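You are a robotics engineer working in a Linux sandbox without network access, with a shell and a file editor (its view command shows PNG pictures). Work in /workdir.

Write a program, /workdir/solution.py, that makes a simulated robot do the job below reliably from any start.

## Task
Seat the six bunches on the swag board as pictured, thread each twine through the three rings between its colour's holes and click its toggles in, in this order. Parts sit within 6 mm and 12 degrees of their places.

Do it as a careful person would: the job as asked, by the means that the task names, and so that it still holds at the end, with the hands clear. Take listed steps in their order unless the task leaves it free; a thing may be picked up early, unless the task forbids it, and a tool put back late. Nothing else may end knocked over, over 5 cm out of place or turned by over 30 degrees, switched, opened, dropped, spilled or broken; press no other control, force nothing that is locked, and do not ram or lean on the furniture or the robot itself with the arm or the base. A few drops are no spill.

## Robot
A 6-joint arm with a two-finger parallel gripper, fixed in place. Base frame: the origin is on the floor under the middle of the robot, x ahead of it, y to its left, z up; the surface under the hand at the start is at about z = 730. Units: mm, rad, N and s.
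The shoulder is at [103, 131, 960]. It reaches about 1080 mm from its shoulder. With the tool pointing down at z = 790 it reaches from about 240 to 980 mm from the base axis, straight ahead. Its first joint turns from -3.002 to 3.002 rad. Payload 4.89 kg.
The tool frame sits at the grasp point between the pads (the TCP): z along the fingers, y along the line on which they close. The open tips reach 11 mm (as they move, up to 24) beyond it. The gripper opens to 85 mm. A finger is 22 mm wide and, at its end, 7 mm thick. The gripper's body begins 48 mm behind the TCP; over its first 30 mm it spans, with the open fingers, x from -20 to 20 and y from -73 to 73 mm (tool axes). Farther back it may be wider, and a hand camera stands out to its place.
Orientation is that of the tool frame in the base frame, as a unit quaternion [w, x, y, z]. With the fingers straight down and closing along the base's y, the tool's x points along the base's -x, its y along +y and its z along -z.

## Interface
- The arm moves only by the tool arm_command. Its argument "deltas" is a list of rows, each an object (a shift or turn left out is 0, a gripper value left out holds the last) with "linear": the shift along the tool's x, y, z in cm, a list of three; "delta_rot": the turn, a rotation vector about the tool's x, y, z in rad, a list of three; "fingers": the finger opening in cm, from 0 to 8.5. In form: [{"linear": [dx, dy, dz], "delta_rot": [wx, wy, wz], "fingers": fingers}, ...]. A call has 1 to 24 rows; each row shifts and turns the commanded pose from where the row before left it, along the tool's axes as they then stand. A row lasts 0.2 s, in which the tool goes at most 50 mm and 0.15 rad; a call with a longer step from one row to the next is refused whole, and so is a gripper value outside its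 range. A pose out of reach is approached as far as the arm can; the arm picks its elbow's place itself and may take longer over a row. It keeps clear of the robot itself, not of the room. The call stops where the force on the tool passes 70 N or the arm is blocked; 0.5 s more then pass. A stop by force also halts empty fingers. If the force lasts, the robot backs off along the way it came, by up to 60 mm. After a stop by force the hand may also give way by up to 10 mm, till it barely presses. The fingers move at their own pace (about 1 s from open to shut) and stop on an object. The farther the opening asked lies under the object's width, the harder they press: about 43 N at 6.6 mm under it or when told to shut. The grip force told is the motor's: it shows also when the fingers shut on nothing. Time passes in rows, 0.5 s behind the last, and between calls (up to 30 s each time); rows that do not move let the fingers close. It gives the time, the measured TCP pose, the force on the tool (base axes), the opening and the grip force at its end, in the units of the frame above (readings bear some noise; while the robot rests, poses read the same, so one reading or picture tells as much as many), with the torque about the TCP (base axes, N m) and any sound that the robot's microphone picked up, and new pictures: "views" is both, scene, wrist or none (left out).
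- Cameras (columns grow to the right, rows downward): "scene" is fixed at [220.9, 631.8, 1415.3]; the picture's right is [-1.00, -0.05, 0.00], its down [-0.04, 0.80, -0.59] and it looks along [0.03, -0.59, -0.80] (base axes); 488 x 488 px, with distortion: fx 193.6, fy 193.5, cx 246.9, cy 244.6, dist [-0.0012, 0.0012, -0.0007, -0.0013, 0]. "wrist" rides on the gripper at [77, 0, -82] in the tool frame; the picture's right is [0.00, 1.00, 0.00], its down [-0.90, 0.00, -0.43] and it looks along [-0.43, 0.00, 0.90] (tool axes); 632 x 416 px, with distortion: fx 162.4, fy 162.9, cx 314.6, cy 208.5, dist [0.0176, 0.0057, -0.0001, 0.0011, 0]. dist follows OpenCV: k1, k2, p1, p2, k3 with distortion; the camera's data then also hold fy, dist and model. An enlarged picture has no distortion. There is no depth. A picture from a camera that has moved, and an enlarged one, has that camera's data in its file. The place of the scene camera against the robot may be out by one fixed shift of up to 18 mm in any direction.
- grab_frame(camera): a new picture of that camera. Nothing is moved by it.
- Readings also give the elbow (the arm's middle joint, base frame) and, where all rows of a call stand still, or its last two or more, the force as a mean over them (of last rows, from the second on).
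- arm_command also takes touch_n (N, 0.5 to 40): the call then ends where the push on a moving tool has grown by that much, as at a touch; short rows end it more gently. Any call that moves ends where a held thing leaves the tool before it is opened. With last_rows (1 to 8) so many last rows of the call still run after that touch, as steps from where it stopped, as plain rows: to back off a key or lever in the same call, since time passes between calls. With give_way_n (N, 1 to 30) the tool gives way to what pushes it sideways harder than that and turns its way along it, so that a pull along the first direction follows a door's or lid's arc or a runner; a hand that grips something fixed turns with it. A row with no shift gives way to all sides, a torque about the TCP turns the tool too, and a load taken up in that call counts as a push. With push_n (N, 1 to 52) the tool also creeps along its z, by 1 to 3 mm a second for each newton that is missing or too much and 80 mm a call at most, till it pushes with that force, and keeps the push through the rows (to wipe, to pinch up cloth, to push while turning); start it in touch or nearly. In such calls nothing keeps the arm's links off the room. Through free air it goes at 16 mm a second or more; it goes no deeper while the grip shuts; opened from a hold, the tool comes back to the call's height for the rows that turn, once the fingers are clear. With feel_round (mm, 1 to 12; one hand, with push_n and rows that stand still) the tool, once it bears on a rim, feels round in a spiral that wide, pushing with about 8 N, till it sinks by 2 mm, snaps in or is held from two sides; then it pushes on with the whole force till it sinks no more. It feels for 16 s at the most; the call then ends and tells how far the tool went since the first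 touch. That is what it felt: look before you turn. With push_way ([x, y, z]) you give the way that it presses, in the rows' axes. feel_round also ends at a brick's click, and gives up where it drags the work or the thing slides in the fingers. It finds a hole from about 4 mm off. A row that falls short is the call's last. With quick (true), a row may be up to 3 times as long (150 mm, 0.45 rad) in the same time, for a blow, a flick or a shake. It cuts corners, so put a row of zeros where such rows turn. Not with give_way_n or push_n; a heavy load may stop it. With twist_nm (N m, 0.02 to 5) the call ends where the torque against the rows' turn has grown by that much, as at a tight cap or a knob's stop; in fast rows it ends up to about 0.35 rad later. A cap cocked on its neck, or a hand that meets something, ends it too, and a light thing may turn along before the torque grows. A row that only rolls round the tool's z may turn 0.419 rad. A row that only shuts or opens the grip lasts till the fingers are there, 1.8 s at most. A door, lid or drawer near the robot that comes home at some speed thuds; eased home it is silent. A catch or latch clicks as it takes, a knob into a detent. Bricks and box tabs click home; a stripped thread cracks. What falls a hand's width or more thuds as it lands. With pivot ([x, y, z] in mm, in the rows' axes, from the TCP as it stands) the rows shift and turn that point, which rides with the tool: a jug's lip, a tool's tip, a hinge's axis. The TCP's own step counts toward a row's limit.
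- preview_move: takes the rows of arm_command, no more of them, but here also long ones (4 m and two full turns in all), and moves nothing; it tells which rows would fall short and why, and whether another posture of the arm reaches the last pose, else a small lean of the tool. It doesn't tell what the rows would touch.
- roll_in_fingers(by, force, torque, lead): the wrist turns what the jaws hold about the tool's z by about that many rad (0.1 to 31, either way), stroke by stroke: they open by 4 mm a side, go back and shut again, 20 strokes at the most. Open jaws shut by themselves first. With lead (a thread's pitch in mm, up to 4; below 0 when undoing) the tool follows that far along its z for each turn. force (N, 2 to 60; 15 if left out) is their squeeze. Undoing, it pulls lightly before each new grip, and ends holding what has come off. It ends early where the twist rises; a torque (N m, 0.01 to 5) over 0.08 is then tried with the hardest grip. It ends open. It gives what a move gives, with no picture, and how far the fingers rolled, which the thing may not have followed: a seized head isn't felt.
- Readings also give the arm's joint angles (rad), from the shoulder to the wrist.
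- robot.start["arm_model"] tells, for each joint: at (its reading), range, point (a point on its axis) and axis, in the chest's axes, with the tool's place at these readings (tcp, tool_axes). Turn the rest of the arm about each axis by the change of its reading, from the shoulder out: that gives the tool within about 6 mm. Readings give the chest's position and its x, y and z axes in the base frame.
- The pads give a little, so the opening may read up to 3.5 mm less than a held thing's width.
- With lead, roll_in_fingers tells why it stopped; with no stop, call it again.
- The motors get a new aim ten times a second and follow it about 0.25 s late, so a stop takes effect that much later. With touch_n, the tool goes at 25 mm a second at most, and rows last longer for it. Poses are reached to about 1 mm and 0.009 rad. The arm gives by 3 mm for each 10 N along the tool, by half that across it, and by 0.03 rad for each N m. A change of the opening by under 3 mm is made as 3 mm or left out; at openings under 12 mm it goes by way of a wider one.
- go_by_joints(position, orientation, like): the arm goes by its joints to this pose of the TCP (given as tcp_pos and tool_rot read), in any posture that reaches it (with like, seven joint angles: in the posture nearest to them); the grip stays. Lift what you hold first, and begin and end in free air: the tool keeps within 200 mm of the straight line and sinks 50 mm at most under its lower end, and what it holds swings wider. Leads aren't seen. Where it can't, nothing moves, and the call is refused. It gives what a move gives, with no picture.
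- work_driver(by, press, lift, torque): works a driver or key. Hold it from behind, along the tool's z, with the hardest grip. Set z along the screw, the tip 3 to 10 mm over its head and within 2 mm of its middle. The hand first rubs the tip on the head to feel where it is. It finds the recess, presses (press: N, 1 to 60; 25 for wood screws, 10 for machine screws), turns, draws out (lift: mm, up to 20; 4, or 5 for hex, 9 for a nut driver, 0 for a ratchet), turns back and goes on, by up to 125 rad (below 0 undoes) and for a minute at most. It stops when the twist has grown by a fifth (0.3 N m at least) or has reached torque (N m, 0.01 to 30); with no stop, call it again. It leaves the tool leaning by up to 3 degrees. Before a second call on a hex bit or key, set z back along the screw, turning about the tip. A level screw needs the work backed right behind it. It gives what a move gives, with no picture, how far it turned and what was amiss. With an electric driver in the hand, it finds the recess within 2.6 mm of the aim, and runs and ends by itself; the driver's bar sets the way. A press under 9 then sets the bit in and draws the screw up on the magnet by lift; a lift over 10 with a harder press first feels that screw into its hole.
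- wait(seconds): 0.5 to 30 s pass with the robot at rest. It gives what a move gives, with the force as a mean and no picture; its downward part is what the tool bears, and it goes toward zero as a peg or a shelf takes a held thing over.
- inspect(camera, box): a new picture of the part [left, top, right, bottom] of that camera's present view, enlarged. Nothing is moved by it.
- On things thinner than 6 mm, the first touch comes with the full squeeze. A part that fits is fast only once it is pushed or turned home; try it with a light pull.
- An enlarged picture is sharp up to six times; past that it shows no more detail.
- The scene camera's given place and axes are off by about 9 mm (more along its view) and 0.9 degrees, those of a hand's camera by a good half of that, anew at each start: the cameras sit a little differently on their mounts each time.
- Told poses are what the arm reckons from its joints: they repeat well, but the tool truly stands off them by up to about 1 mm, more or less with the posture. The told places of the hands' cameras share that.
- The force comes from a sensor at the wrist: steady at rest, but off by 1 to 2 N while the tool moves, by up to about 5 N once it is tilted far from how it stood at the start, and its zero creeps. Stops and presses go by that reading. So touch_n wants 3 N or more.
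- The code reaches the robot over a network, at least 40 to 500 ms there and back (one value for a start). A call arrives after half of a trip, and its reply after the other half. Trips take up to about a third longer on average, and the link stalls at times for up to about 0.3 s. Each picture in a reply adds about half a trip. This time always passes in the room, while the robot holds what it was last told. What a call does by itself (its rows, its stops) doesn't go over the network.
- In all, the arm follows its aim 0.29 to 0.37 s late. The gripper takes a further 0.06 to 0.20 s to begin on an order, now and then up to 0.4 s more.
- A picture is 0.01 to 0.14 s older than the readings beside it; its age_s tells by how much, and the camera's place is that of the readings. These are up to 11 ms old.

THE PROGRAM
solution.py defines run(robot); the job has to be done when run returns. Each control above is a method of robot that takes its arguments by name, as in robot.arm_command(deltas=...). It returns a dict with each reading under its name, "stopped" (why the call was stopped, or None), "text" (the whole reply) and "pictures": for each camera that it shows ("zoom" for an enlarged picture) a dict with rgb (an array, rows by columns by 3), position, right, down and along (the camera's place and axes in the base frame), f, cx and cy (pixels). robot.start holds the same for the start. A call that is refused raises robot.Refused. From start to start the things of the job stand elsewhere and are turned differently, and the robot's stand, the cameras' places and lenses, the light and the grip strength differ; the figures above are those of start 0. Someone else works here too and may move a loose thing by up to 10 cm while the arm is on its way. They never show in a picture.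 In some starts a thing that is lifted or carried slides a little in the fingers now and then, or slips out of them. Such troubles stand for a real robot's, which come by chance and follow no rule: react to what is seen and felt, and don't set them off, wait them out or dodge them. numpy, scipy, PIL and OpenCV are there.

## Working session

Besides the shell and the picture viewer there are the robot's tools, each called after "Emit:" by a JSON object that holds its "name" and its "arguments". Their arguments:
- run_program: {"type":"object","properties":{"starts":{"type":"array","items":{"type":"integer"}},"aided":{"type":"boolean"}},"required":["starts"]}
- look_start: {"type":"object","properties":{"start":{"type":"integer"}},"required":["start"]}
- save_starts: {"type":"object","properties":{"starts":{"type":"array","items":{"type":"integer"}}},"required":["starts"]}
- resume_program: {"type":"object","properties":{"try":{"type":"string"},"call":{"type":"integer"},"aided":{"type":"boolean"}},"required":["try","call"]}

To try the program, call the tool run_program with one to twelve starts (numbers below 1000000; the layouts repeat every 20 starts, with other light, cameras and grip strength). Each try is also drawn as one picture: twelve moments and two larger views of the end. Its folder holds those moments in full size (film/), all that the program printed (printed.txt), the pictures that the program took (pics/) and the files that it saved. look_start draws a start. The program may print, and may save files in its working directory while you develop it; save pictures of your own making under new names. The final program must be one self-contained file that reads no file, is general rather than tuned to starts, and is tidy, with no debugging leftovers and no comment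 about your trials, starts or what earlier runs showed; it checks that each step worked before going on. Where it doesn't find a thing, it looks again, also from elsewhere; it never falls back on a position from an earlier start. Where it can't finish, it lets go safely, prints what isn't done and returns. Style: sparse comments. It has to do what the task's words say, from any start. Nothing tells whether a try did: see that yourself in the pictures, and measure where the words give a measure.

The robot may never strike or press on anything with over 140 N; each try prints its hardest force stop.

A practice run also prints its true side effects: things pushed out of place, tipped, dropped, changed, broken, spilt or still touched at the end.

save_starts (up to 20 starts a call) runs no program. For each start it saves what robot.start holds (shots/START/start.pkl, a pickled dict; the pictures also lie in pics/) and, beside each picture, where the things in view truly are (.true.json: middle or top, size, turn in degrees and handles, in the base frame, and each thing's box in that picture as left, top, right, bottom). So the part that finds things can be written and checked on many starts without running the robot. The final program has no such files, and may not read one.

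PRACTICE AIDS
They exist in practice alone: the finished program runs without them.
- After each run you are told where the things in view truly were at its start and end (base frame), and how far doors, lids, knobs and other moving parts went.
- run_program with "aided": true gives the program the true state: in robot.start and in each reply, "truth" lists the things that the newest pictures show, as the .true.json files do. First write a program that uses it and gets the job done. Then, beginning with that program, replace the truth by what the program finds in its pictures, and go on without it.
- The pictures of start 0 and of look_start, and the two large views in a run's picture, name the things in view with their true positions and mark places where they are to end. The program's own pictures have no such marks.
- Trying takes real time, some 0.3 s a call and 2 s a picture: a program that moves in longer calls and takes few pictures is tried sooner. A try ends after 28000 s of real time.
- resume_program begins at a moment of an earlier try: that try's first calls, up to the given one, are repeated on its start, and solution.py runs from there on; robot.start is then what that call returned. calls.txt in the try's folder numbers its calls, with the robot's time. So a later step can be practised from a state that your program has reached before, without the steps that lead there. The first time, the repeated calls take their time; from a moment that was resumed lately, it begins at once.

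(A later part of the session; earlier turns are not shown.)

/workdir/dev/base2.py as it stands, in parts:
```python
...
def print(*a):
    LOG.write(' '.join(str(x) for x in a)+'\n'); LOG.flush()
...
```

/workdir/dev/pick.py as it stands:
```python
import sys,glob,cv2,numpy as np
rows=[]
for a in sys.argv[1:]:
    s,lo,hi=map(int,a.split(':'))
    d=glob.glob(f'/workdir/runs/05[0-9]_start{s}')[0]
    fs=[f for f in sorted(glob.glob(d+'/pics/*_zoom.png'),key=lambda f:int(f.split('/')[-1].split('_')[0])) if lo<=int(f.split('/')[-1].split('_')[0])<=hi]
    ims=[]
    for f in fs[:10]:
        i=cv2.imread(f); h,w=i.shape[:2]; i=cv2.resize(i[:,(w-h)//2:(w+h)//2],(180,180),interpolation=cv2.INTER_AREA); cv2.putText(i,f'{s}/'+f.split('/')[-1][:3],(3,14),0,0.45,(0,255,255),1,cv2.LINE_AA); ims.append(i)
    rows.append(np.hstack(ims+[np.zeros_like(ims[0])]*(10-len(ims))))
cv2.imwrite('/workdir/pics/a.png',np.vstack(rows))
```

```bash
cd /workdir && cat src/e_arm.py
```

```text
# ---------------------------------------------------------------- the arm

WRIST_LENGTH, WRIST_ASIDE, WRIST_LINK = 242.0, 134.0, 100.0
TWIST_LIMIT = 3.0
FOREARM_HEIGHT = 92.0


class Pose:
    """Where the middle of the shut fingertips is, and how the tool is turned (see pointing_down)."""

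    def __init__(self, tip, yaw, tilt=0.0, roll=0.0):
        self.tip, self.angles = np.array(tip, float), vec(yaw, tilt, roll)
        self.axes = pointing_down(yaw, tilt, roll)
        self.tcp = self.tip - TIP * self.axes[:, 2]

    @classmethod
    def of(cls, tip, axes):
        yaw = heading(np.cross(UP, axes[:, 1]))
        rest = pointing_down(yaw).T @ axes
        return cls(tip, yaw, np.arctan2(rest[0, 2], rest[0, 0]), np.arctan2(rest[2, 1], rest[1, 1]))

    @classmethod
    def viewing(cls, target, distance, yaw, slant=0.0, tilt=0.0, roll=0.0):
        """The camera is that far from the target; a positive slant puts it toward the fingers in the picture."""
        axes = pointing_down(yaw, tilt, roll)
        eye = target - distance * axes @ vec(-np.sin(slant), 0, np.cos(slant))
        return cls(eye + axes @ (TIP * UP - CAMERA_IN_TOOL), yaw, tilt, roll)

    def at(self, tip):
        return Pose(tip, *self.angles)

    def shifted(self, shift):
        return self.at(self.tip + shift)

    def at_height(self, z):
        return self.at(vec(self.tip[0], self.tip[1], z))

    def at_least(self, z):
        return self.at_height(max(self.tip[2], z))

    def is_near(self, other):
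        return np.linalg.norm(self.tip - other.tip) < 1.5 and np.abs(self.axes - other.axes).max() < 0.03

    def to_tool(self, points):
        return (points - self.tip) @ self.axes

    def from_tool(self, points):
        return self.tip + points @ self.axes.T

    def hand(self, opening):
        """The gripper as convex solids."""
        gap, solids = opening / 2, []
        for side in (-1, 1):
            pad = box_corners((-11.3, 11.3), (gap - 0.3, gap + 7.5), (0.3, -38))
            back = np.vstack([box_corners((-9, 9), (gap + 5, gap + 13), (-10,)),
                              box_corners((-14, 14), (gap + 3, gap + 22), (-40,))])
            links = np.vstack([box_corners((-20, 20), (gap - 1, gap + 36), (-36,)),
                               box_corners((-22, 22), (0, 75), (-85,))])
            solids += [self.from_tool(part * vec(1, side, 1)) for part in (pad, back, links)]
        return solids


class Arm:
    def __init__(self, robot):
        self.robot, self.frame, self.mount = robot, Frame(), np.zeros(6)
        self.lens = robot.start["pictures"]["wrist"]
        self.shoulder = np.array(robot.start["arm_model"]["point"][0], float)
        self.snaps = 0
        self.read(robot.start)
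        self.aim = self.pose

    def read(self, reply):
        self.reply = reply
        w, x, y, z = reply["tool_rot"]
        axes = self.frame.axes.T @ Rotation.from_quat([x, y, z, w]).as_matrix()
        self.pose = Pose.of(self.frame.from_base(reply["tcp_pos"]) + TIP * axes[:, 2], axes)
        self.force = np.array(reply["force"]) @ self.frame.axes
        self.opening = reply["opening"]
        self.snaps += any(line.startswith("heard") and "snap" in line for line in reply["text"].splitlines())
        return reply

    def use_frame(self, frame):
        tip, (yaw, tilt, roll) = self.frame.to_base(self.aim.tip), self.aim.angles
        self.aim = Pose(frame.from_base(tip), yaw + self.frame.yaw - frame.yaw, tilt, roll)
        self.frame = frame
        self.read(self.reply)

    def wrist(self, pose):
        """The middle of the wrist, and the direction from there to the forearm's end."""
        middle = pose.tcp - WRIST_LENGTH * pose.axes[:, 2]
        x, y, _ = middle - self.frame.from_base(self.shoulder)
        pan = np.arctan2(y, x) - np.arcsin(min(WRIST_ASIDE / np.hypot(x, y), 1))
        return middle, unit(np.cross(vec(-np.sin(pan), np.cos(pan), 0), pose.axes[:, 2]))

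    def twist(self, pose):
        """How far the last joint is from the middle of its range."""
        inward = self.wrist(pose)[1] @ pose.axes
        return float(np.arctan2(inward[1], inward[0]))

    def in_range(self, pose):
        twist = self.twist(pose)
        return Pose(pose.tip, pose.angles[0] - twist + np.clip(twist, -TWIST_LIMIT, TWIST_LIMIT), *pose.angles[1:])

    def can(self, *goals):
        """Whether the arm can go through the goals with its forearm well above the work."""
        if any(middle[2] + WRIST_LINK * inward[2] < FOREARM_HEIGHT for middle, inward in map(self.wrist, goals)):
            return False
        rows = self.rows(self.route(goals, 250.0, 0.55))
        return len(rows) <= 24 and "short" not in self.robot.preview_move(deltas=rows)["text"]

    def path(self, start, goal, step, turn_step):
        change = goal.angles - start.angles
        twisted = self.twist(goal) - self.twist(start)
        change[0] = twisted + wrap(change[0] - twisted)
        way = np.linalg.norm(goal.tip - start.tip) + TIP * np.abs(change[1:]).sum()
        way += TIP * abs(change[0]) * max(np.abs(start.angles[1:]).sum(), np.abs(goal.angles[1:]).sum())
        count = int(np.ceil(max(way / step, np.abs(change).sum() / turn_step, 1)))
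        return [Pose(start.tip + (goal.tip - start.tip) * share, *(start.angles + change * share))
                for share in np.arange(1, count + 1) / count]

    def route(self, goals, step, turn_step):
        poses = [self.aim]
        for goal in goals:
            poses += self.path(poses[-1], goal, step, turn_step)
        return poses

    @staticmethod
    def rows(poses):
        return [{"linear": ((b.tcp - a.tcp) @ a.axes / 10).tolist(), "delta_rot": rotvec_of(a.axes.T @ b.axes).tolist()}
                for a, b in zip(poses, poses[1:])]

    def move(self, *goals, step=40.0, turn_step=0.14, fingers=None, **options):
        """Go through the goals; True if the tool got there without being stopped."""
        poses = self.route(goals, step, turn_step)
        rows = self.rows(poses) + ([] if options else [{}])
        if fingers is not None:
            rows[0]["fingers"] = fingers / 10
        for first in range(0, len(rows), 24):
            reply = self.read(self.robot.arm_command(deltas=rows[first:first + 24], **options))
            aim = poses[min(first + 24, len(poses) - 1)]
            off, tilted = self.pose.tip - aim.tip, rotvec_of(self.pose.axes @ aim.axes.T)
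            if reply["stopped"] or np.linalg.norm(off) > 3.5 or np.linalg.norm(tilted) > 0.04:
                pressing = not reply["stopped"] and np.linalg.norm(self.force) > 7
                self.aim = aim if pressing else self.pose
                return False
        self.aim = Pose.of(aim.tip + 0.5 * off, turn(0.3 * tilted) @ aim.axes)
        return True

    def feel_round(self, way):
        """Push that way and feel round in a spiral till the held thing sinks in."""
        self.read(self.robot.arm_command(deltas=[{}], push_n=8, feel_round=5, push_way=(way @ self.aim.axes).tolist()))
        self.aim = self.pose

    def set_fingers(self, opening):
        self.read(self.robot.arm_command(deltas=[{"fingers": opening / 10}]))
        return self.opening

    def camera(self):
        """A view without a picture, for where the hand camera now stands."""
        start = self.robot.start
        w, x, y, z = start["tool_rot"]
        change = self.frame.axes @ self.pose.axes @ Rotation.from_quat([x, y, z, w]).as_matrix().T
        moved = {name: change @ self.lens[name] for name in ("right", "down", "along")}
        moved["position"] = self.frame.to_base(self.pose.tcp) + change @ (self.lens["position"] - start["tcp_pos"])
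        return View({**self.lens, **moved}, self.frame, self.mount)

    def look(self, points=None, margin=0.0):
        """The hand camera's picture, enlarged to the given points and a margin round them."""
        if points is None:
            return self.view_of(self.robot.grab_frame(camera="wrist")["pictures"]["wrist"])
        points = np.atleast_2d(points)
        pixels = self.camera().project(np.vstack([points + margin * side for side in SIX_WAYS]))
        size = np.array(self.lens["rgb"].shape[1::-1], float)
        low, high = np.clip(pixels.min(0), 0, size), np.clip(pixels.max(0), 0, size)
        half = size / 2 * np.clip(((high - low) / size).max(), 1 / 6, 1)
        middle = np.clip((low + high) / 2, half, size - half)
        box = [int(round(value)) for value in (*(middle - half), *(middle + half))]
        return self.view_of(self.robot.inspect(camera="wrist", box=box)["pictures"]["zoom"])

    def view_of(self, picture):
        return View(picture, self.frame, self.mount, self.pose.hand(self.opening))
```

```bash
cd /workdir && python3 dev/pick.py 124:470:512 124:513:548 124:549:590 124:591:630 && python3 -c "
import cv2; i=cv2.imread('/workdir/pics/a.png'); print(i.shape)"; cat dev/hook2.py dev/res.py dev/full.py; cat dev/args.json; cat dev/lg dev/f dev/sm dev/seed | head -80
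```

```text
(720, 1800, 3)

def _fmt(r):
    if isinstance(r,Part): return show(r)
    if isinstance(r,Hold): return f'Hold({r.offset},{np.degrees(r.lean):.0f})'
    if isinstance(r,Pose): return f'Pose({r.tip},{np.degrees(r.angles)})'
    if isinstance(r,(float,np.floating)): return f'{r:.2f}'
    if isinstance(r,(list,tuple)): return '['+', '.join(map(_fmt,r[:4]))+']'
    if callable(r) or isinstance(r,View): return '_'
    return str(r)
def _truth_near(r):
    if not isinstance(r,Part) or not _Dev.truth: return ''
    t=min([t for t in things() if 'twine' not in t[0] and 'board' not in t[0]],key=lambda t:min(np.linalg.norm(t[1]-r.at((4.5,0,0))),np.linalg.norm(t[1]-r.at((-51.8,0,0)))+(999 if 'toggle' in t[0] else 0)),default=None)
    if t is None: return ''
    return f" | {t[0]} err {(r.at((4.5,0,0)) if 'toggle' in t[0] else r.at((-51.8,0,0)))-t[1]} {t[2]} {t[3]}"
def _trace(cls,names):
    for n in names:
        def mk(n,f):
            def g(s,*a,**k):
                if n in _ENTER: log(f'>> #{_Dev.calls} {n}',*[_fmt(x) for x in a])
                r=f(s,*a,**k)
                if n not in _ENTER or r is not None: log(f'<< #{_Dev.calls} {n} =',_fmt(r)+_truth_near(r))
                return r
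            return g
        setattr(cls,n,mk(n,getattr(cls,n)))
_ENTER={'seat','place_bunch','survey','find_bunch','fetch','feed','draw','lay','plug','insert','press_home','thread','tow','roll_over','line_up','nudge'}
_trace(Job,[n for n in sorted(_ENTER|{'measure_bunch','measure_toggle','take','lift_in_hole','best_grip','twine_runs_through'}) if hasattr(Job,n)])
_take=Job.take
def _take2(s,part,grip,opening,widths,still):
    def st(v):
        r=still(v)
        if not r: log('NOT THERE')
        return r
    return _take(s,part,grip,opening,widths,st)
Job.take=_take2
_can=Arm.can
def _can2(s,*g):
    r=_can(s,*g)
    if not r: log('CANNOT',_fmt(g[-1]))
    return r
Arm.can=_can2
def _save(job,name):
    pickle.dump(dict(origin=job.arm.frame.origin,yaw=job.arm.frame.yaw,mount=job.arm.mount,bunches={k:v.place for k,v in job.bunches.items()},toggles={k:v.place for k,v in job.toggles.items()}),open(name,'wb'))
def resumed(robot, origin, yaw, mount):
    job=Job(_Proxy(robot)); a=job.arm
    a.use_frame(Frame(origin,np.radians(yaw))); a.mount=vec(*mount)
    job.bunches={n:seat_of(n) for n in LEAVES}; job.seated=set(LEAVES)
    return job
S3=([494.87,-25.53,741.3],90.0185,[2.9661,0.0979,-3.1292,0.0052,0.0059,0.0101])
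def guarded(f):
    def run(robot):
        try: f(robot); log('DONE')
        except Failed as e: log('FAILED',e); print('FAILED',e)
        except Exception: log('CRASH',traceback.format_exc()); print('CRASH')
    return run
def frame_of(run):
    import ast
    l=[x for x in open(f'/workdir/runs/{run}/log.txt') if x.startswith('FRAME')][0]
    o=ast.literal_eval(l[l.index('['):l.index(']')+1]); r=l[l.index(']')+1:]
    return o,float(r.split()[0]),ast.literal_eval(r[r.index('['):r.index(']')+1])
_run=run
def run(robot):
    t0=time.process_time(); jobs=[]
    init=Job.__init__
    def i2(s,r): jobs.append(s); init(s,r)
    Job.__init__=i2
    try:
        _run(_Proxy(robot)); log('DONE' if not jobs[0].left_to_do() else 'FAILED '+str(jobs[0].left_to_do()))
    except Exception:
        log('CRASH',traceback.format_exc()); print('CRASH')
    job=jobs[0]; a=job.arm
    log('FRAME',a.frame.origin.round(2).tolist(),np.degrees(a.frame.yaw),a.mount.round(4).tolist(),'cpu',time.process_time()-t0)
    for s in (-1,1):
        job.go(Pose((200*s,20,150),TO_RAIL)); a.look(vec((410*s,-100,0),(0,170,0)),20)
    log('END',things())
["045_start56","plug",[2],["teal","white","red","green","purple","black"],[[72,116,10]],{"0":"in","1":"in","3":"in"}]
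#!/bin/bash
# lg run [pattern]
grep -E "${2:-^[^#]|STOP}" /workdir/runs/$1/log.txt | sed -e "s/array//g; s/'blue toggle', //; s/'red toggle', //; s/  */ /g; s/stopped in row/row/; s/the force on the tool changed by as much as was aske/touch/" | cut -c1-${3:-190}
#!/bin/bash
sed -e 's/array//g; s/  */ /g; s/stopped in row/row/; s/the force on the tool changed by as much as was aske\?/touch/; s/ toggle err/ e/; s/measure_toggle/mt/; s/\] \[-\?[0-9. ]*\] r.*$/]/; s/the held thing left the tool.*/LOST/' | grep -v -E 'best_grip = None|twine_runs.*True|CANNOT|(feed|insert) = True$|(tow|roll_over|line_up) = ' | cut -c1-${1:-150}
#!/bin/bash
# sm RUNNO : one-line summary per start
for d in /workdir/runs/$1_start*; do f=$d/log.txt
echo "$(basename $d): $(grep -E '^(DONE|FAILED|CRASH)' $f) | seats $(grep -c '>> .* place_bunch' $f) feed $(grep -c '>> .* feed' $f) draw $(grep -c '>> .* draw' $f) fetch $(grep -c '>> .* fetch' $f) tow $(grep -c '>> .* tow' $f) roll $(grep -c '>> .* roll_over' $f) line $(grep -c '>> .* line_up' $f) ins $(grep -c '>> .* insert' $f) press $(grep -c '>> .* press_home' $f) snap $(grep -c 'snap' $f) miss $(grep -c 'take = None' $f) drop $(grep -c ^DROP $f) lost $(grep -c -E 'STOP.*(left|slip|lost)' $f) short $(grep -c 'STOP None' $f) cannot $(grep -c CANNOT $f) $(grep -o 'cpu [0-9]*' $f)"
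done
11
```

View /workdir/pics/a.png

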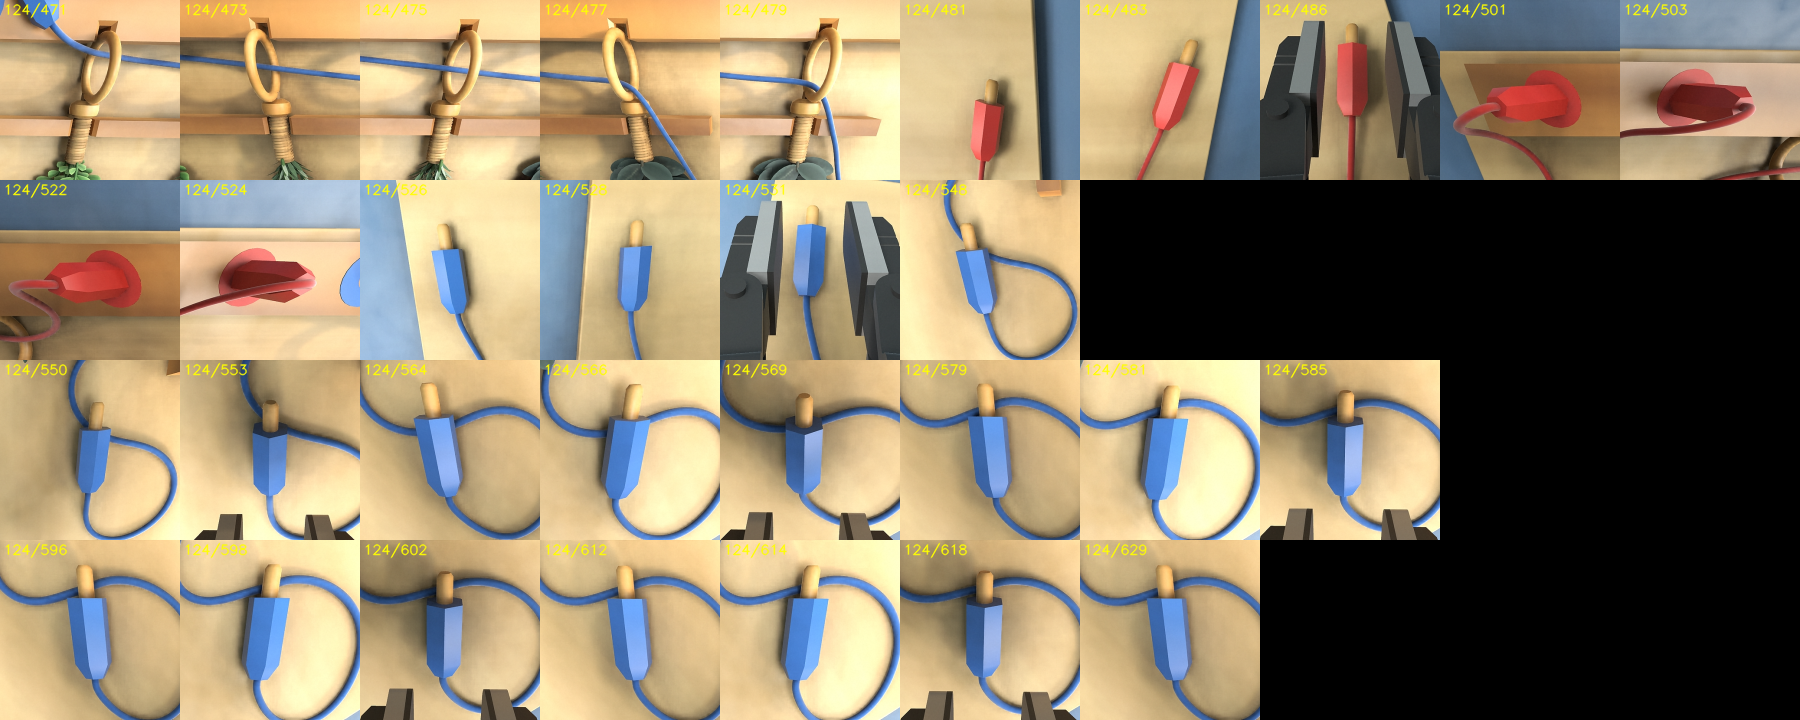

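```bash
cd /workdir && cp -r src src_bak_052 && dev/mk full && ls -la solution.py
```

```text
-rw-r--r-- 1 agent agent 92485 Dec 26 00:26 solution.py
```

Emit:
{"name": "run_program", "arguments": {"starts": [124], "aided": true}}

```text
start 124: the program ran to its end; ended at 1016 s after 635 calls; force stops 0; side effects: none; picture: runs/053_start124/film.png
truly, at the start (base frame, mm): ringed willow bunch middle [610.0, -437.0, 759.0], turned 45.0 degrees; ringed bud bunch middle [759.0, -288.0, 759.0], turned 45.0 degrees; ringed berry bunch middle [462.0, -585.0, 759.0], turned 45.0 degrees; ringed fern bunch middle [833.0, -214.0, 759.0], turned 45.0 degrees; ringed heather bunch middle [536.0, -511.0, 759.0], turned 45.0 degrees; ringed eucalyptus bunch middle [684.0, -362.0, 759.0], turned 45.0 degrees; red twine middle [322.0, -590.0, 743.0]; red toggle middle [404.0, -704.0, 747.0], turned 45.0 degrees; red toggle middle [435.0, -673.0, 747.0], turned 45.0 degrees; blue twine middle [838.0, -74.0, 743.0]; blue toggle middle [951.0, -156.0, 747.0], turned 45.0 degrees; blue toggle middle [920.0, -187.0, 747.0], turned 45.0 degrees; swag board middle [580.0, -332.0, 743.0], turned 45.0 degrees
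truly, at the end (base frame, mm): ringed willow bunch middle [332.0, -473.0, 759.0], turned 45.0 degrees; ringed bud bunch middle [396.0, -410.0, 759.0], turned 45.0 degrees; ringed berry bunch middle [459.0, -346.0, 759.0], turned 45.0 degrees; ringed fern bunch middle [594.0, -211.0, 759.0], turned 45.0 degrees; ringed heather bunch middle [658.0, -148.0, 759.0], turned 45.0 degrees; ringed eucalyptus bunch middle [720.0, -84.0, 759.0], turned 45.0 degrees; red twine middle [329.0, -400.0, 754.0]; red toggle middle [224.0, -464.0, 767.0], turned -161.0 degrees; red toggle middle [448.0, -240.0, 767.0], turned -159.0 degrees; blue twine middle [646.0, -83.0, 756.0]; blue toggle middle [711.0, 24.0, 767.0], turned -75.0 degrees; blue toggle middle [487.0, -200.0, 767.0], turned -45.0 degrees; swag board middle [580.0, -332.0, 743.0], turned 45.0 degrees
Done: six bunches seated, two twines threaded, four toggles in.
```

```bash
cd /workdir && grep FRAME runs/053_start124/log.txt; cat dev/st.py; grep -n "plug 3" -A22 runs/053_start124/log.txt | head -40 | cut -c1-220
```

```text
FRAME [578.64, -331.04, 741.2] 45.02646056111688 [-3.8833, 4.7888, 1.6524, 0.0011, 0.0018, -0.0062] cpu 68.710245934
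import re,glob,sys,numpy as np
np.set_printoptions(suppress=True,precision=1,linewidth=200)
R=[]
for pat in sys.argv[1:]:
  for f in sorted(glob.glob(f'/workdir/runs/{pat}_*/log.txt')):
    L=open(f).read().split('\n'); fed=False
    for l in L:
        if 'feed = True' in l: fed=True
        elif fed and l.startswith('>>') and ' draw ' in l:
            fed=False; n=[float(x) for x in re.findall(r'-?\d+\.?\d*',l.split('draw')[1])]
            u,v,z,r,p,y,s,ru,rv=n[1:10]; sd=np.sign(ru)
            yy=y if sd<0 else (180-y+180)%360-180
            R.append((abs(ru),sd*(u-ru),v-rv,z,p,yy,v+25*np.cos(np.radians(p))*np.sin(np.radians(yy))))
R=np.array(R)
for k in (275,185,95):
    r=R[abs(R[:,0]-k)<9]; print(k,len(r),'mean',r.mean(0)[1:],'std',r.std(0)[1:]); print('   yaw',np.sort(r[:,5]).round().astype(int)); print('   short',np.sort(r[:,1]))
618:>> #492 plug 3
619-#493 move [339.3 -76.8  66. ] [270.   0.   0.] err [-0.3  0.   1.1] F [-1.  -0.3  0.6] o 25.6  790.3
620-#494 look v151 work/g/plug/find_toggle/g/measure_toggle/look_at
621-#495 move [435.6 -75.7  66. ] [270.   0.   0.] err [-0.1 -0.8  0.9] F [-0.4 -0.4  0.7] o 25.6  792.3
622-#496 look v152 work/g/plug/find_toggle/g/measure_toggle/look_at
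623-<< #496 measure_toggle = [ 386.9 -133.5    6.5] r0 p0.0 y-86.7 s0.97 | blue toggle err [0.1 1.7 0.7] 3 90
624-#498 move [ 387.7 -137.2   48. ] [278.  52.   0.] err [-0.5 -0.6  0.8] F [ 0.8 -1.2  2.4] o 20.9  796.5
625-#499 look v153 work/g/plug/take_toggle/_take2/g/take
626-#500 move [ 387.7 -137.2   10.2] [278.  52.   0.] err [-0.6 -0.8  0.1] F [ 1.5 -1.1  2.6] o 20.9  799.3
627-#501 fingers 0 15.3 43.7 F [ 1.1 -1.1  2.1]
628-<< #501 take = Hold([-5.6 -0.  -1.2],52)
629-#502 move [ 387.3 -137.6   32.2] [-82.  52.  -0.] err [-0.2 -0.4  0.1] F [ 1.3 -0.8  0.9] o 15.3  802.3
630->> #502 insert 3 Hold([-5.6 -0.  -1.2],52)
631-#505 move [345.  161.7  40.6] [ 90. -38.   0.] err [ 0.6  0.1 -0. ] F [ 0.1 -1.1  3.2] o 12.7  811.8
632-<< #505 insert = False
633->> #505 lay 3 Hold([-5.6 -0.  -1.2],52) 321.00
634-CANNOT Pose([351.6  62.7  10.6],[141.6  52.    0. ])
635-CANNOT Pose([353.3  14.   10.6],[112.9  52.    0. ])
636-#510 move [350.6  60.3  19.6] [176.  52.   0.] err [0.1 0.6 0. ] F [-1.1  1.6  1.7] o 12.7  819.7
637-#511 move [350.6  60.3  10.6] [176.  52.   0.] err [ 0.1 -0.2 -0.3] F [-1.1  1.6  1.4] o 12.7  821.1
638-#512 fingers 17.2 16.8 0.0 F [-1.1  1.3  1.6]
639-#513 move [393.9  57.1  44.3] [176.  52.  -0.] err [-27.4   2.4 -20.8] F [-1.6  1.4  1. ] o 16.8 STOP None 823.8
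640-#514 move [416.3 103.4  66. ] [176.   0.   0.] err [0.2 0.2 0.1] F [-0.4 -0.7  0.6] o 25.6  826.9
--
743:>> #590 plug 3
744-#591 move [460.   97.8  66. ] [90.  0.  0.] err [ 1.2  0.9 -0.9] F [-0.7 -0.6  0.8] o 26.5  952.3
745-#592 look v182 work/g/plug/g/lift_in_hole/look_at
746-#593 move [230.   97.8  66. ] [90.  0.  0.] err [-0.1 -0.5  0.1] F [ 0.1 -0.6  0.6] o 26.5  954.9
747-#594 look v183 work/g/plug/g/lift_in_hole/look_at
748-<< #594 lift_in_hole = -0.36
749-#595 move [-377.8  128.1   70.3] [56.  0.  0.] err [-0.  -0.9  1.7] F [ 0.1 -0.1  0.4] o 26.5  959.7
750-#596 look v184 work/<genexpr>/g/twine_runs_through/look_at
751-#597 move [-312.5   32.1   70.3] [124.   0.   0.] err [-0.  -0.2  0.8] F [-0.2 -0.4  0.4] o 26.5  962.9
752-#598 look v185 work/<genexpr>/g/twine_runs_through/look_at
753-#599 move [-190.    70.    70.3] [90.  0.  0.] err [-0.1 -0.5  0.2] F [-0.4 -0.5  0.5] o 26.5  965.4
754-#600 look v186 work/<genexpr>/g/twine_runs_through/look_at
755-<< #600 twine_runs_through = True
756-#601 move [-288.5  128.    70.6] [56.  0.  0.] err [0.6 0.2 0.2] F [ 0.1 -0.4  0.3] o 26.5  967.9
757-#602 look v187 work/<genexpr>/g/twine_runs_through/look_at
758-#603 move [-223.2   32.    70.6] [124.   0.   0.] err [-0.3 -0.1 -0.2] F [-0.3  0.1  0.3] o 26.5  971.0
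```

```bash
cd /workdir && sed -n 640,700p runs/053_start124/log.txt | cut -c1-200
```

```text
#514 move [416.3 103.4  66. ] [176.   0.   0.] err [0.2 0.2 0.1] F [-0.4 -0.7  0.6] o 25.6  826.9
#515 look v154 work/g/plug/find_toggle/g/measure_toggle/look_at
#516 move [407.    3.3  66. ] [176.   0.   0.] err [-0.2  0.6  0.2] F [-0.1 -0.1  0.8] o 25.6  828.9
#517 look v155 work/g/plug/find_toggle/g/measure_toggle/look_at
<< #517 measure_toggle = [352.9  55.5   6.5] r0 p0.0 y174.3 s0.97 | blue toggle err [0.9 0.5 0.7] -96 90
#519 move [349.1  55.9  48. ] [174.  52.   0.] err [-0.2 -0.2  0.1] F [-1.1  1.3  1.7] o 20.9  832.7
#520 look v156 work/g/plug/take_toggle/_take2/g/take
#521 move [349.1  55.9  10.2] [174.  52.   0.] err [-0.6  0.4  0.6] F [-1.1  1.3  1.6] o 20.9  835.6
#522 fingers 0 14.8 43.8 F [-0.7  0.8  2.2]
<< #522 take = Hold([-6.2 -0.  -0.6],52)
#523 move [348.8  56.1  32.5] [174.  52.   0.] err [-0.2  0.1  0.5] F [-1.4  1.4  0.6] o 14.8  838.6
>> #523 insert 3 Hold([-6.2 -0.  -0.6],52)
#526 move [345.  162.6  40.7] [ 90. -38.   0.] err [ 0.3 -0.1  0.1] F [ 0.6 -1.1  1.5] o 14.8  845.5
#527 move [345.1 162.5  10.8] [ 90. -38.  -0.] err [ 0.2 -0.3 20. ] F [ 1.1 -1.4  2.8] o 14.8 STOP stopped in row 10: the force on the tool changed by as much as was ask 848.3
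   SOUND ['heard: snap']
#528 move [345.4 162.2   8.8] [ 90. -38.   0.] err [-0.2 -0.4 17. ] F [ 0.9 -1.8  3.2] o 14.8 STOP stopped in row 13: the force on the tool changed by as much as was ask 851.6
<< #528 insert = True
#529 fingers 22 22.4 0.1 F [ 1.2 -1.2  1.8]
#530 move [345.1 181.1  50. ] [ 90. -39.  -0.] err [ 0.1  0.3 -0.4] F [ 1.  -1.6  1.4] o 22.4  854.4
#531 move [460.   97.8  66. ] [90.  0.  0.] err [ 0.2  0.6 -1.2] F [-0.6 -0.3  0. ] o 26.5  857.2
#532 look v157 work/g/plug/g/lift_in_hole/look_at
#533 move [230.   97.8  66. ] [90.  0.  0.] err [-0.  -0.  -0.3] F [ 0.3 -0.3  0.4] o 26.5  859.8
#534 look v158 work/g/plug/g/lift_in_hole/look_at
<< #534 lift_in_hole = -0.47
>> #534 plug 2
#535 move [126.5 143.6  75.3] [130.   0.   0.] err [-0.2 -0.4 -0.1] F [-0.2 -0.8  0.9] o 26.5  862.6
#536 look v159 work/g/plug/find_toggle/g/measure_toggle/look_at
#537 move [54.2 81.5 75.3] [130.   0.   0.] err [-0.3 -0.5  0.2] F [ 0.3 -0.1  0.7] o 26.5  864.6
#538 look v160 work/g/plug/find_toggle/g/measure_toggle/look_at
<< #538 measure_toggle = [ 53.5 157.   22.5] r0 p0.0 y132.2 s0.97 | blue toggle err [-0.1  0.1  0.7] -138 90
#540 move [ 50.9 159.8  56.2] [132.  52.   0.] err [ 0.4 -0.2 -0.3] F [-2.1  1.2  0.5] o 21.6  868.7
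#541 look v161 work/g/plug/take_toggle/_take2/g/take
#542 move [ 50.9 159.8  26.2] [132.  52.   0.] err [-0.3  0.6  0.2] F [-1.8  1.5  0.3] o 21.6  871.2
#543 fingers 0 14.8 43.6 F [-1.8  1.2  0.5]
<< #543 take = Hold([-5.8 -0.  -1.1],52)
#544 move [ 50.8 160.1  48.3] [132.  52.  -0.] err [-0.3  0.  -0.2] F [-1.7  1.7 -0.9] o 14.8  874.3
>> #544 insert 2 Hold([-5.8 -0.  -1.1],52)
#546 move [ 24.1 158.   40.6] [180. -38.   0.] err [-0.1  0.  -0.1] F [ 0.3 -1.3  0. ] o 14.8  879.3
#547 move [ 24.  158.   10.5] [-180.  -38.    0.] err [ 0.1 -0.6 19.9] F [ 0.2 -1.5  0.2] o 14.8 STOP stopped in row 10: the force on the tool changed by as much as was ask 882.1
   SOUND ['heard: snap']
#548 move [ 24.2 157.5   8.4] [-180.  -38.    0.] err [-0.  -0.1 17.1] F [-0.4 -0.6  1.9] o 14.8 STOP stopped in row 10: the force on the tool changed by as much as was ask 884.9
<< #548 insert = True
#549 fingers 22 22.4 0.1 F [ 0.1 -0.9 -0.3]
#550 move [  4.7 157.4  50. ] [-180.  -38.    0.] err [ 0.8  0.4 -0.6] F [ 0.6 -1.1 -0.8] o 22.4  888.1
#551 move [143.   97.8  66. ] [90.  0.  0.] err [ 0.5  0.8 -1.2] F [-0.6 -0.5  0.7] o 26.5  892.5
#552 look v162 work/g/plug/g/lift_in_hole/look_at
#553 move [-87.   97.8  66. ] [90.  0.  0.] err [-0.1  0.3  0.1] F [-0.  -0.7  1. ] o 26.5  895.1
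#554 look v163 work/g/plug/g/lift_in_hole/look_at
<< #554 lift_in_hole = -0.72
>> #554 seat teal
#555 move [-205.2   51.9   70.9] [90.  0.  0.] err [0.6 0.5 0.2] F [ 0.2 -0.4  0.2] o 26.5  897.5
#556 look v164 work/g/seat/g/measure_bunch/look_at
#557 move [-345.2   52.2   70.9] [90.  0.  0.] err [-0.1  0.7  0.6] F [ 0.1 -0.4  0.5] o 26.5  899.7
#558 look v165 work/g/seat/g/measure_bunch/look_at
<< #558 measure_bunch = [-275.   127.8   17.5] r0 p-0.9 y89.7 s0.76 | willow err [-0.6  1.9  0.5] 0 0
>> #558 seat white
#559 move [-115.3   52.2   71. ] [90.  0.  0.] err [ 0.1 -0.6  0.1] F [-0.7 -0.7  0.6] o 26.5  903.0
#560 look v166 work/g/seat/g/measure_bunch/look_at
#561 move [-255.3   51.5   71. ] [90.  0.  0.] err [-0.2 -0.2 -0. ] F [ 0.1 -0.9  0.9] o 26.5  905.2
#562 look v167 work/g/seat/g/measure_bunch/look_at
<< #562 measure_bunch = [-185.7  127.8   17.7] r0 p-0.7 y90.3 s0.74 | bud err [-0.5  2.6  0.6] 0 0
```

```bash
cd /workdir && cat src/f_room.py; sed -n 1,140p src/d_toggle.py
```

```text
# ---------------------------------------------------------------- room for the hand

# Each finger as boxes: half width, thickness, and from where to where behind its tip.
FINGER_BOXES = vec((11, 6.6, 0, 38), (9.5, 12, 5.8, 21), (9.5, 13.4, 8.5, 21), (13.5, 19, 21, 30),
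                   (14, 25, 30, 40), (19.5, 33, 40, 55), (20, 45, 55, 70))
# The gripper's body, the wrist and the camera, as (low, high) corners about the fingertips.
BODY_BOXES = vec(((-20, -68, -102), (20, 68, -70)), ((-42, -45, -300), (42, 45, -102)),
                 ((45, -40, -130), (100, 40, -92)))
# Fingertips that reach less far below a toggle's axis may ride up over its facets or off its pin.
BODY_DEPTH, PIN_DEPTH = 3.7, 4.5
BLOCKS = (*RAILS, (-BOARD_HALF[0], BOARD_HALF[0], -BOARD_HALF[1], BOARD_HALF[1], 0.0))


def hand_boxes(opening):
    gap = opening / 2
    finger = vec(*[((-half, gap, -far), (half, gap + thick, -near)) for half, thick, near, far in FINGER_BOXES])
    return np.vstack([finger, np.sort(finger * vec(1, -1, 1), axis=1), BODY_BOXES])


def box_distance(points, low, high):
    beyond = np.maximum(low - points, points - high)
    return np.sqrt((np.maximum(beyond, 0) ** 2).sum(-1)) + np.minimum(beyond.max(-1), 0)


def ground_distance(points):
    """How far points are from the table, the board and its rails."""
    blocks = [box_distance(points, vec(u0, v0, -50), vec(u1, v1, top)) for u0, u1, v0, v1, top in BLOCKS]
    return np.min([points[..., 2] + BOARD_THICKNESS, *blocks], axis=0)


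def edge_balls():
    edges = []
    for u0, u1, v0, v1, top in BLOCKS:
        edges += [(u, v, top, 0) for u in np.arange(u0, u1, 2.0) for v in (v0, v1)]
        edges += [(u, v, top, 0) for v in np.arange(v0, v1, 2.0) for u in (u0, u1)]
    return vec(*edges)


def balls_of(part, balls):
    return np.c_[part.at(balls[:, :3]), balls[:, 3]]


EDGE_BALLS = edge_balls()
BUNCH_BALLS = vec(*[(*point, RING_TUBE) for point in RING_CIRCLE],
                  *[(x, 7 * np.sin(a), 7 * np.cos(a) - 8.7, 1.6) for x in (-25, -21.7, -18.5)
                    for a in np.radians(np.arange(-100, 101, 20))],
                  *[(x, 0, -8.7, 5.9) for x in range(-60, -28, 4)],
                  *[(x, y, 0, 18.5) for x, y in ((-78, 0), (-92, -17), (-92, 17), (-108, -17), (-108, 0), (-108, 17))])
TOGGLE_BALLS = vec(*[(x, 0, 0, TOGGLE_RIDGE) for x in range(-10, 20, 4)])
PIN_BALLS = vec(*[(x, 0, 0, PIN_RADIUS) for x in (16, 19, 22)])
TOGGLE_SKIN = np.c_[prism(*[(x, TOGGLE_RIDGE) for x in np.linspace(SHOULDER, FACE, 7)], (FACE, 5.0)), np.zeros(48)]


def clearances(poses, opening, balls):
    """For each pose, the least distance of the hand from the board, its rails and the balls (u, v, z, radius)."""
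    tips, axes = np.float32([pose.tip for pose in poses]), np.float32([pose.axes for pose in poses])
    balls = np.vstack([EDGE_BALLS, balls])
    apart = np.linalg.norm(balls[:, :3] - tips.mean(0), axis=1)
    boxes = np.float32(hand_boxes(opening))
    corners = np.vstack([box_corners(*box.T) for box in boxes])
    least = ground_distance(tips[:, None] + corners @ axes.transpose(0, 2, 1)).min(1)
    spread = np.linalg.norm(tips - tips.mean(0), axis=1).max()
    for low, high in boxes:
        near = np.float32(balls[apart - balls[:, 3] < np.linalg.norm(np.maximum(-low, high)) + spread + 5])
        if len(near):
            local = (near[:, :3] - tips[:, None]) @ axes
            least = np.minimum(least, (box_distance(local, low, high) - near[:, 3]).min(1))
    return least


class Hold:
    """How a part sits between the fingers: its middle in the tool, and the tool's tilt when it is level."""

    def __init__(self, pose, part):
        self.offset = pose.to_tool(part.middle) * vec(1, 0, 1)
        axis = part.axis @ pose.axes
        self.sign = 1 if axis[0] > 0 else -1
        self.lean = np.arctan2(self.sign * axis[2], self.sign * axis[0])

    def pose(self, middle, yaw, pitch=0.0):
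        pose = Pose((0, 0, 0), yaw + np.pi * (self.sign < 0), self.lean + self.sign * pitch)
        return pose.at(middle - pose.axes @ self.offset)

    def part(self, pose):
        axis = pose.axes @ (self.sign * vec(np.cos(self.lean), 0, np.sin(self.lean)))
        yaw = pose.angles[0] + np.pi * (self.sign < 0)
        level = rot_z(yaw).T @ axis
        if abs(level[1]) > 0.05:
            return Part((*pose.from_tool(self.offset), 0, np.arcsin(axis[2]), heading(axis)))
        return Part((*pose.from_tool(self.offset), 0, np.arctan2(level[2], level[0]), yaw))


def toggle_grips(toggle, by_pin, balls):
    """Ways to take a toggle by its pin or its body, best first, each as (merit, clearance, pose, opening)."""
    first, last = (FACE, PIN_END) if by_pin else (SHOULDER, FACE)
    line = toggle.at([(x, 0, 0) for x in np.linspace(first + 0.5, last - 0.5, 20)])
    stations = FACE + FINGER_HALF_WIDTH + vec(1.5, 3, 4.5) if by_pin else vec(-14, -8, 2, 12, 18)
    poses, merits = [], []
    for roll in np.radians(np.arange(-32, 33, 8)):
        for slant in np.radians((-36, -24, -12, 0, 12, 24, 36)):
            axes = spin(roll, toggle.pitch, toggle.yaw) @ np.diag([1.0, -1.0, -1.0]) @ rot_y(slant)
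            if axes[2, 2] > -0.78:
                continue
            for station in stations:
                overhang = np.sign(station - (first + last) / 2) * (by_pin or abs(station) > 5)
                edge = station - FINGER_HALF_WIDTH * overhang
                for depth in (1.0, 1.8, 2.5, 3.2, 4.0, 5.0, 6.0) if by_pin else (1.0, 2.5, 4.0, 6.0):
                    pose = Pose.of(toggle.at((edge, 0, 0)) + axes @ vec(station - edge, 0, depth), axes)
                    local = pose.to_tool(line)
                    inside = np.minimum(-local[:, 2], FINGER_HALF_WIDTH - np.abs(local[:, 0]))
                    length = np.clip(inside, 0, 3).mean() / 3 * (last - first)
                    if length > 4:
                        poses.append(pose)
                        reach = -local[inside > 0, 2].mean() if by_pin else depth
                        shallow = max((PIN_DEPTH if by_pin else BODY_DEPTH) - reach, 0)
                        merits.append(0.35 * min(length, 7) + 3 * axes[2, 2] ** 2 - 3 - shallow)
    if not poses:
        return []
    opening, shut = (12.0, 2 * PIN_RADIUS) if by_pin else (20.0, 2 * TOGGLE_FLAT)
    room = clearances(poses, opening, np.vstack([balls, balls_of(toggle, TOGGLE_SKIN)]) if by_pin else balls)
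    room = np.minimum(room, clearances(poses, shut, balls) + 1)
    return sorted(((merit + min(gap, 2.5), gap, pose, opening) for merit, gap, pose in zip(merits, room, poses)),
                  key=lambda grip: -grip[0])


def room_gained(toggle, along, shift, balls):
    """About how much farther from the rails and the balls a toggle gets when it is shifted at a point of its length."""
    def room(line):
        rails = [box_distance(line[:, :2], vec(u0, v0), vec(u1, v1)) for u0, u1, v0, v1, _ in RAILS]
        others = (np.linalg.norm(balls[:, :3] - line[:, None], axis=2) - balls[:, 3]).min(1)
        return min(np.min(rails), 25) + np.minimum(others, 40).mean()

    stations = vec(-14, 4, 23)
    before = toggle.middle + np.outer(stations, toggle.axis)
    swing = np.outer((stations - along) * (along - 3) / 500, shift - shift @ toggle.axis * toggle.axis)
    return 3 * (room(before + (shift + swing) / 3) - room(before))


def toggle_strokes(toggle, balls, urge):
    """Short strokes of the shut fingertips that push a toggle or drag it by its top, as (merit, start, end)."""
    faces = ((0, FINGER_HALF_WIDTH, 4.5), (np.pi / 2, FINGER_THICKNESS, 8.5))
    starts, ends, gains = [], [], []
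    for (along, radius), yaw, length in product(((-8, TOGGLE_RIDGE), (9, TOGGLE_RIDGE), (22, PIN_RADIUS)),
                                                np.radians(np.arange(0, 360, 30)), (10, 16)):
        point, way, across = toggle.at((along, 0, 0)), level(yaw), level(yaw + np.pi / 2)
        gain = room_gained(toggle, along, (length - 4) * way, balls)
        for (turned, ahead, wide), aside in product(faces, (0, -1, 1)):
            beside, top = radius + ahead + 2, radius + 1.1
            for behind, rise, sink, effect in ((beside, -0.35 * radius, 0, 1), (beside, 0.4 * radius, 0, 0.8),
                                               (ahead - 3, top, 4, 0.6), (2 - ahead, top, 4, 0.3)):
                starts.append(Pose(point - behind * way + aside * wide * across + rise * UP, yaw + turned))
                ends.append(starts[-1].shifted(length * way - sink * UP))
                gains.append(effect * (gain + urge) - 0.7 * abs(aside))
    own = balls_of(toggle, np.vstack([TOGGLE_SKIN, PIN_BALLS]))
    gaps = np.minimum(clearances(starts, 0, np.vstack([balls, own])), clearances(ends, 0, balls))
    return list(zip(vec(*gains) + 10 * np.minimum(gaps, 0.8), starts, ends))


# ---------------------------------------------------------------- seeing the toggles

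# Along a toggle's axis: where the twine enters, where the taper ends, the face, the end of the pin.
REAR, SHOULDER, FACE, PIN_END = -16.0, -9.7, 14.6, 25.0
TOGGLE_FLAT, TOGGLE_RIDGE, PIN_RADIUS = 6.5, 7.5, 3.0


def prism(*sections):
    return vec(*[(x, radius * np.sin(a), radius * np.cos(a)) for x, radius in sections
                 for a in np.radians(np.arange(0, 360, 60))])


TOGGLE_BODY = prism((REAR, 4.0), (SHOULDER, TOGGLE_RIDGE), (FACE, TOGGLE_RIDGE))
TOGGLE_PIN = prism((FACE, 3.2), (PIN_END, 3.2))
COMPASS = vec(*[(np.cos(a), np.sin(a)) for a in np.radians(np.arange(0, 360, 12))])


def ring_solids(rings, tube):
    solids = []
    for ring in rings:
        middles = ring.at([RING_RADIUS * vec(np.cos(a), 0, np.sin(a)) for a in np.radians(np.arange(0, 361, 20))])
        ball = tube * np.vstack([SIX_WAYS, box_corners(*[(-0.58, 0.58)] * 3)])
        solids += [np.vstack([a + ball, b + ball]) for a, b in zip(middles, middles[1:])]
    return solids


def twine_colour(view, colour):
    """From -1 to 1: whether each pixel has the twine's colour and is not the table."""
    _, redness, blueness = np.moveaxis(view.tones, -1, 0)
    if colour == "red":
        lead = np.minimum(redness + 0.9 * blueness - 0.36, 0.6 * redness - blueness + 0.1)
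    else:
        pixels = np.stack(np.meshgrid(*[np.arange(size) for size in view.rgb.shape[1::-1]]), -1)
        outside = (np.abs(view.on_level(pixels, 0)[..., :2]) > vec(*BOARD_HALF) - 2).any(-1)
        table = blueness[outside & (blueness > 0.3) & (blueness < 0.65)]
        bluer = 2.5 * (blueness - (np.median(table) if len(table) > 500 else 0.5) - 0.1)
        lead = np.minimum(np.where(outside, bluer, blueness - 0.5 * redness - 0.48), 0.05 - redness)
    return np.clip(lead / 0.1, 0, 1) + np.clip((lead + 0.1) / 0.08, -1, 0)


def toggle_evidence(view, colour, rings=(), twin=None):
    """Like twine_colour, but neutral on the discs, on a twin toggle and where a ring or the hand may hide a toggle."""
    evidence = twine_colour(view, colour)
    circle = (DISC_RADIUS + 1.2) * np.c_[COMPASS, np.zeros(len(COMPASS))]
    solids = [hole_place(i) + circle for i, hole in enumerate(HOLES) if hole[0] == colour]
    solids += [twin.at(1.1 * TOGGLE_BODY)] if twin else []
    alike = view.covered_by([solid for solid in solids if view.shows(view.project(solid.mean(0)), -150)])
    near = [ring for ring in rings if view.shows(view.project(ring.middle), -150)]
    hidden = np.maximum(view.covered_by(ring_solids(near, RING_TUBE + 1.0)), 1 - view.free)
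    return np.float32(np.where(evidence > 0, evidence * (1 - alike), evidence * (1 - hidden)))


def outline_of(view, places, corners):
    """The outline of a convex solid at each of the places, as columns and rows."""
    pixels = view.project(places[:, None, :3] + corners @ spin(*places[:, 3:].T).transpose(0, 2, 1))
    outline = np.take_along_axis(pixels, (pixels @ COMPASS.T).argmax(1)[..., None], 1)
    return outline[:, None, :, 0], outline[:, None, :, 1]


def spans(x, y, rows):
    """From which column to which each of the rows runs within an outline."""
    share = (rows[..., None] - y) / (np.roll(y, -1, -1) - y + 1e-9)
    crossings, crosses = x + share * (np.roll(x, -1, -1) - x), (share >= 0) & (share <= 1)
    return np.where(crosses, crossings, 1e4).min(-1), np.where(crosses, crossings, -1e4).max(-1)


def silhouette_sum(view, running_sum, places, corners):
    """The sum of an image over a solid less what the pin hides, from the image's running sum along its rows."""
    x, y = outline_of(view, places, corners)
    top, height = y.min(-1), np.ptp(y, axis=-1)
    rows = top + height * (np.arange(40) + 0.5) / 40
    left, right = spans(x, y, rows)
    pin_left, pin_right = spans(*outline_of(view, places, TOGGLE_PIN), rows)
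    facing = ((view.eye - places[:, :3]) * spin(*places[:, 3:].T)[..., 0]).sum(1, keepdims=True) > FACE
    pin_left = np.clip(pin_left, left, right)
    pin_right = np.where(facing & (corners is TOGGLE_BODY), np.clip(pin_right, pin_left, right), pin_left)
    ends = np.stack([left, pin_left, pin_right, right]) - 0.5
    sums = view.sample(running_sum, np.stack([ends, np.broadcast_to(rows, ends.shape)], -1))
    return (sums[1] - sums[0] + sums[3] - sums[2]).mean(1) * height[:, 0]


class ToggleMatch:
    """A score for places of a toggle: the area of its colour that it covers less that of other colours."""

    def __init__(self, views, evidence, near):
        self.views, self.near = views, near
        images = [evidence(view) for view in views]
        for image in images:
            image[[0, -1]] = 0
        self.sums = [np.cumsum(image, 1) for image in images]
        self.coloured = [np.cumsum(np.maximum(image, 0), 1) for image in images]
        self.plain = [np.cumsum(np.minimum(image, 0), 1) for image in images]

    def area(self, images, places, corners=TOGGLE_BODY):
        return np.array([silhouette_sum(view, image, places, corners) / view.scale_at(self.near) ** 2
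                         for view, image in zip(self.views, images)])

    def __call__(self, places):
        lowest = places[:, 2] + np.minimum(SHOULDER * np.sin(places[:, 4]), FACE * np.sin(places[:, 4]))
        sunk = np.maximum(floor_under(places) + 6.0 * np.cos(places[:, 4]) - lowest, 0)
        return self.area(self.sums, places).mean(0) - 30 * sunk

    def quality(self, place):
        """Near 1 if every view shows the toggle's colour all over the toggle."""
        places = np.array([place])
        coloured, plain = self.area(self.coloured, places), self.area(self.plain, places)
        return float(((coloured + plain) / np.maximum(coloured - plain, 150)).min())

    def sense(self, place):
        """Above 0 if the twine leaves the toggle at its rear, below 0 if at its pin."""
        places = np.array([place])
        twine, pin = prism((REAR - 1, 2.5), (REAR - 7, 3.5)), prism((FACE + 3, 2.5), (FACE + 9, 3.5))
        return float((self.area(self.coloured, places, twine) - self.area(self.coloured, places, pin)).mean())


def fit_toggle(match, start, reach=4.0):
    spread = vec(1, 1, 1, 0.04, 0.06, 0.06)
    place, _ = search(match, start, reach * spread, 8, 80)
    rolled = [search(match, (*place[:3], roll, *place[4:]), spread, 6, 60) for roll in (-0.35, 0, 0.35)]
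    place, _ = search(match, max(rolled, key=lambda fit: fit[1])[0], 0.7 * spread * vec(1, 1, 1, 4, 1, 1), 9, 80)
    return Part(place, match.quality(place))


def toggle_spots(view, evidence, z):
    """Where a view shows patches of a toggle's colour which are too thick for twine, thickest first."""
    thickness = cv2.distanceTransform(np.uint8(evidence(view) > 0.3), cv2.DIST_L2, 5)
    rows, columns = np.nonzero(thickness > 1.5)
    spots = view.on_level(np.c_[columns, rows], z)
    radii = thickness[rows, columns] * ((spots - view.eye) @ view.axes[:, 2]) / view.f
    found = []
    while len(radii) and radii.max() > 3.0 and len(found) < 12:
        around = np.linalg.norm(spots - spots[radii.argmax()], axis=1) < 22
        found.append(np.average(spots[around], axis=0, weights=radii[around] ** 3))
        spots, radii = spots[~around], radii[~around]
    return found


def lying_flat(toggle):
    """The toggle set square on the board or on the rail, or None if it does not lie so."""
    for floor in (floor_under(toggle.middle), RAIL_TOP):
```

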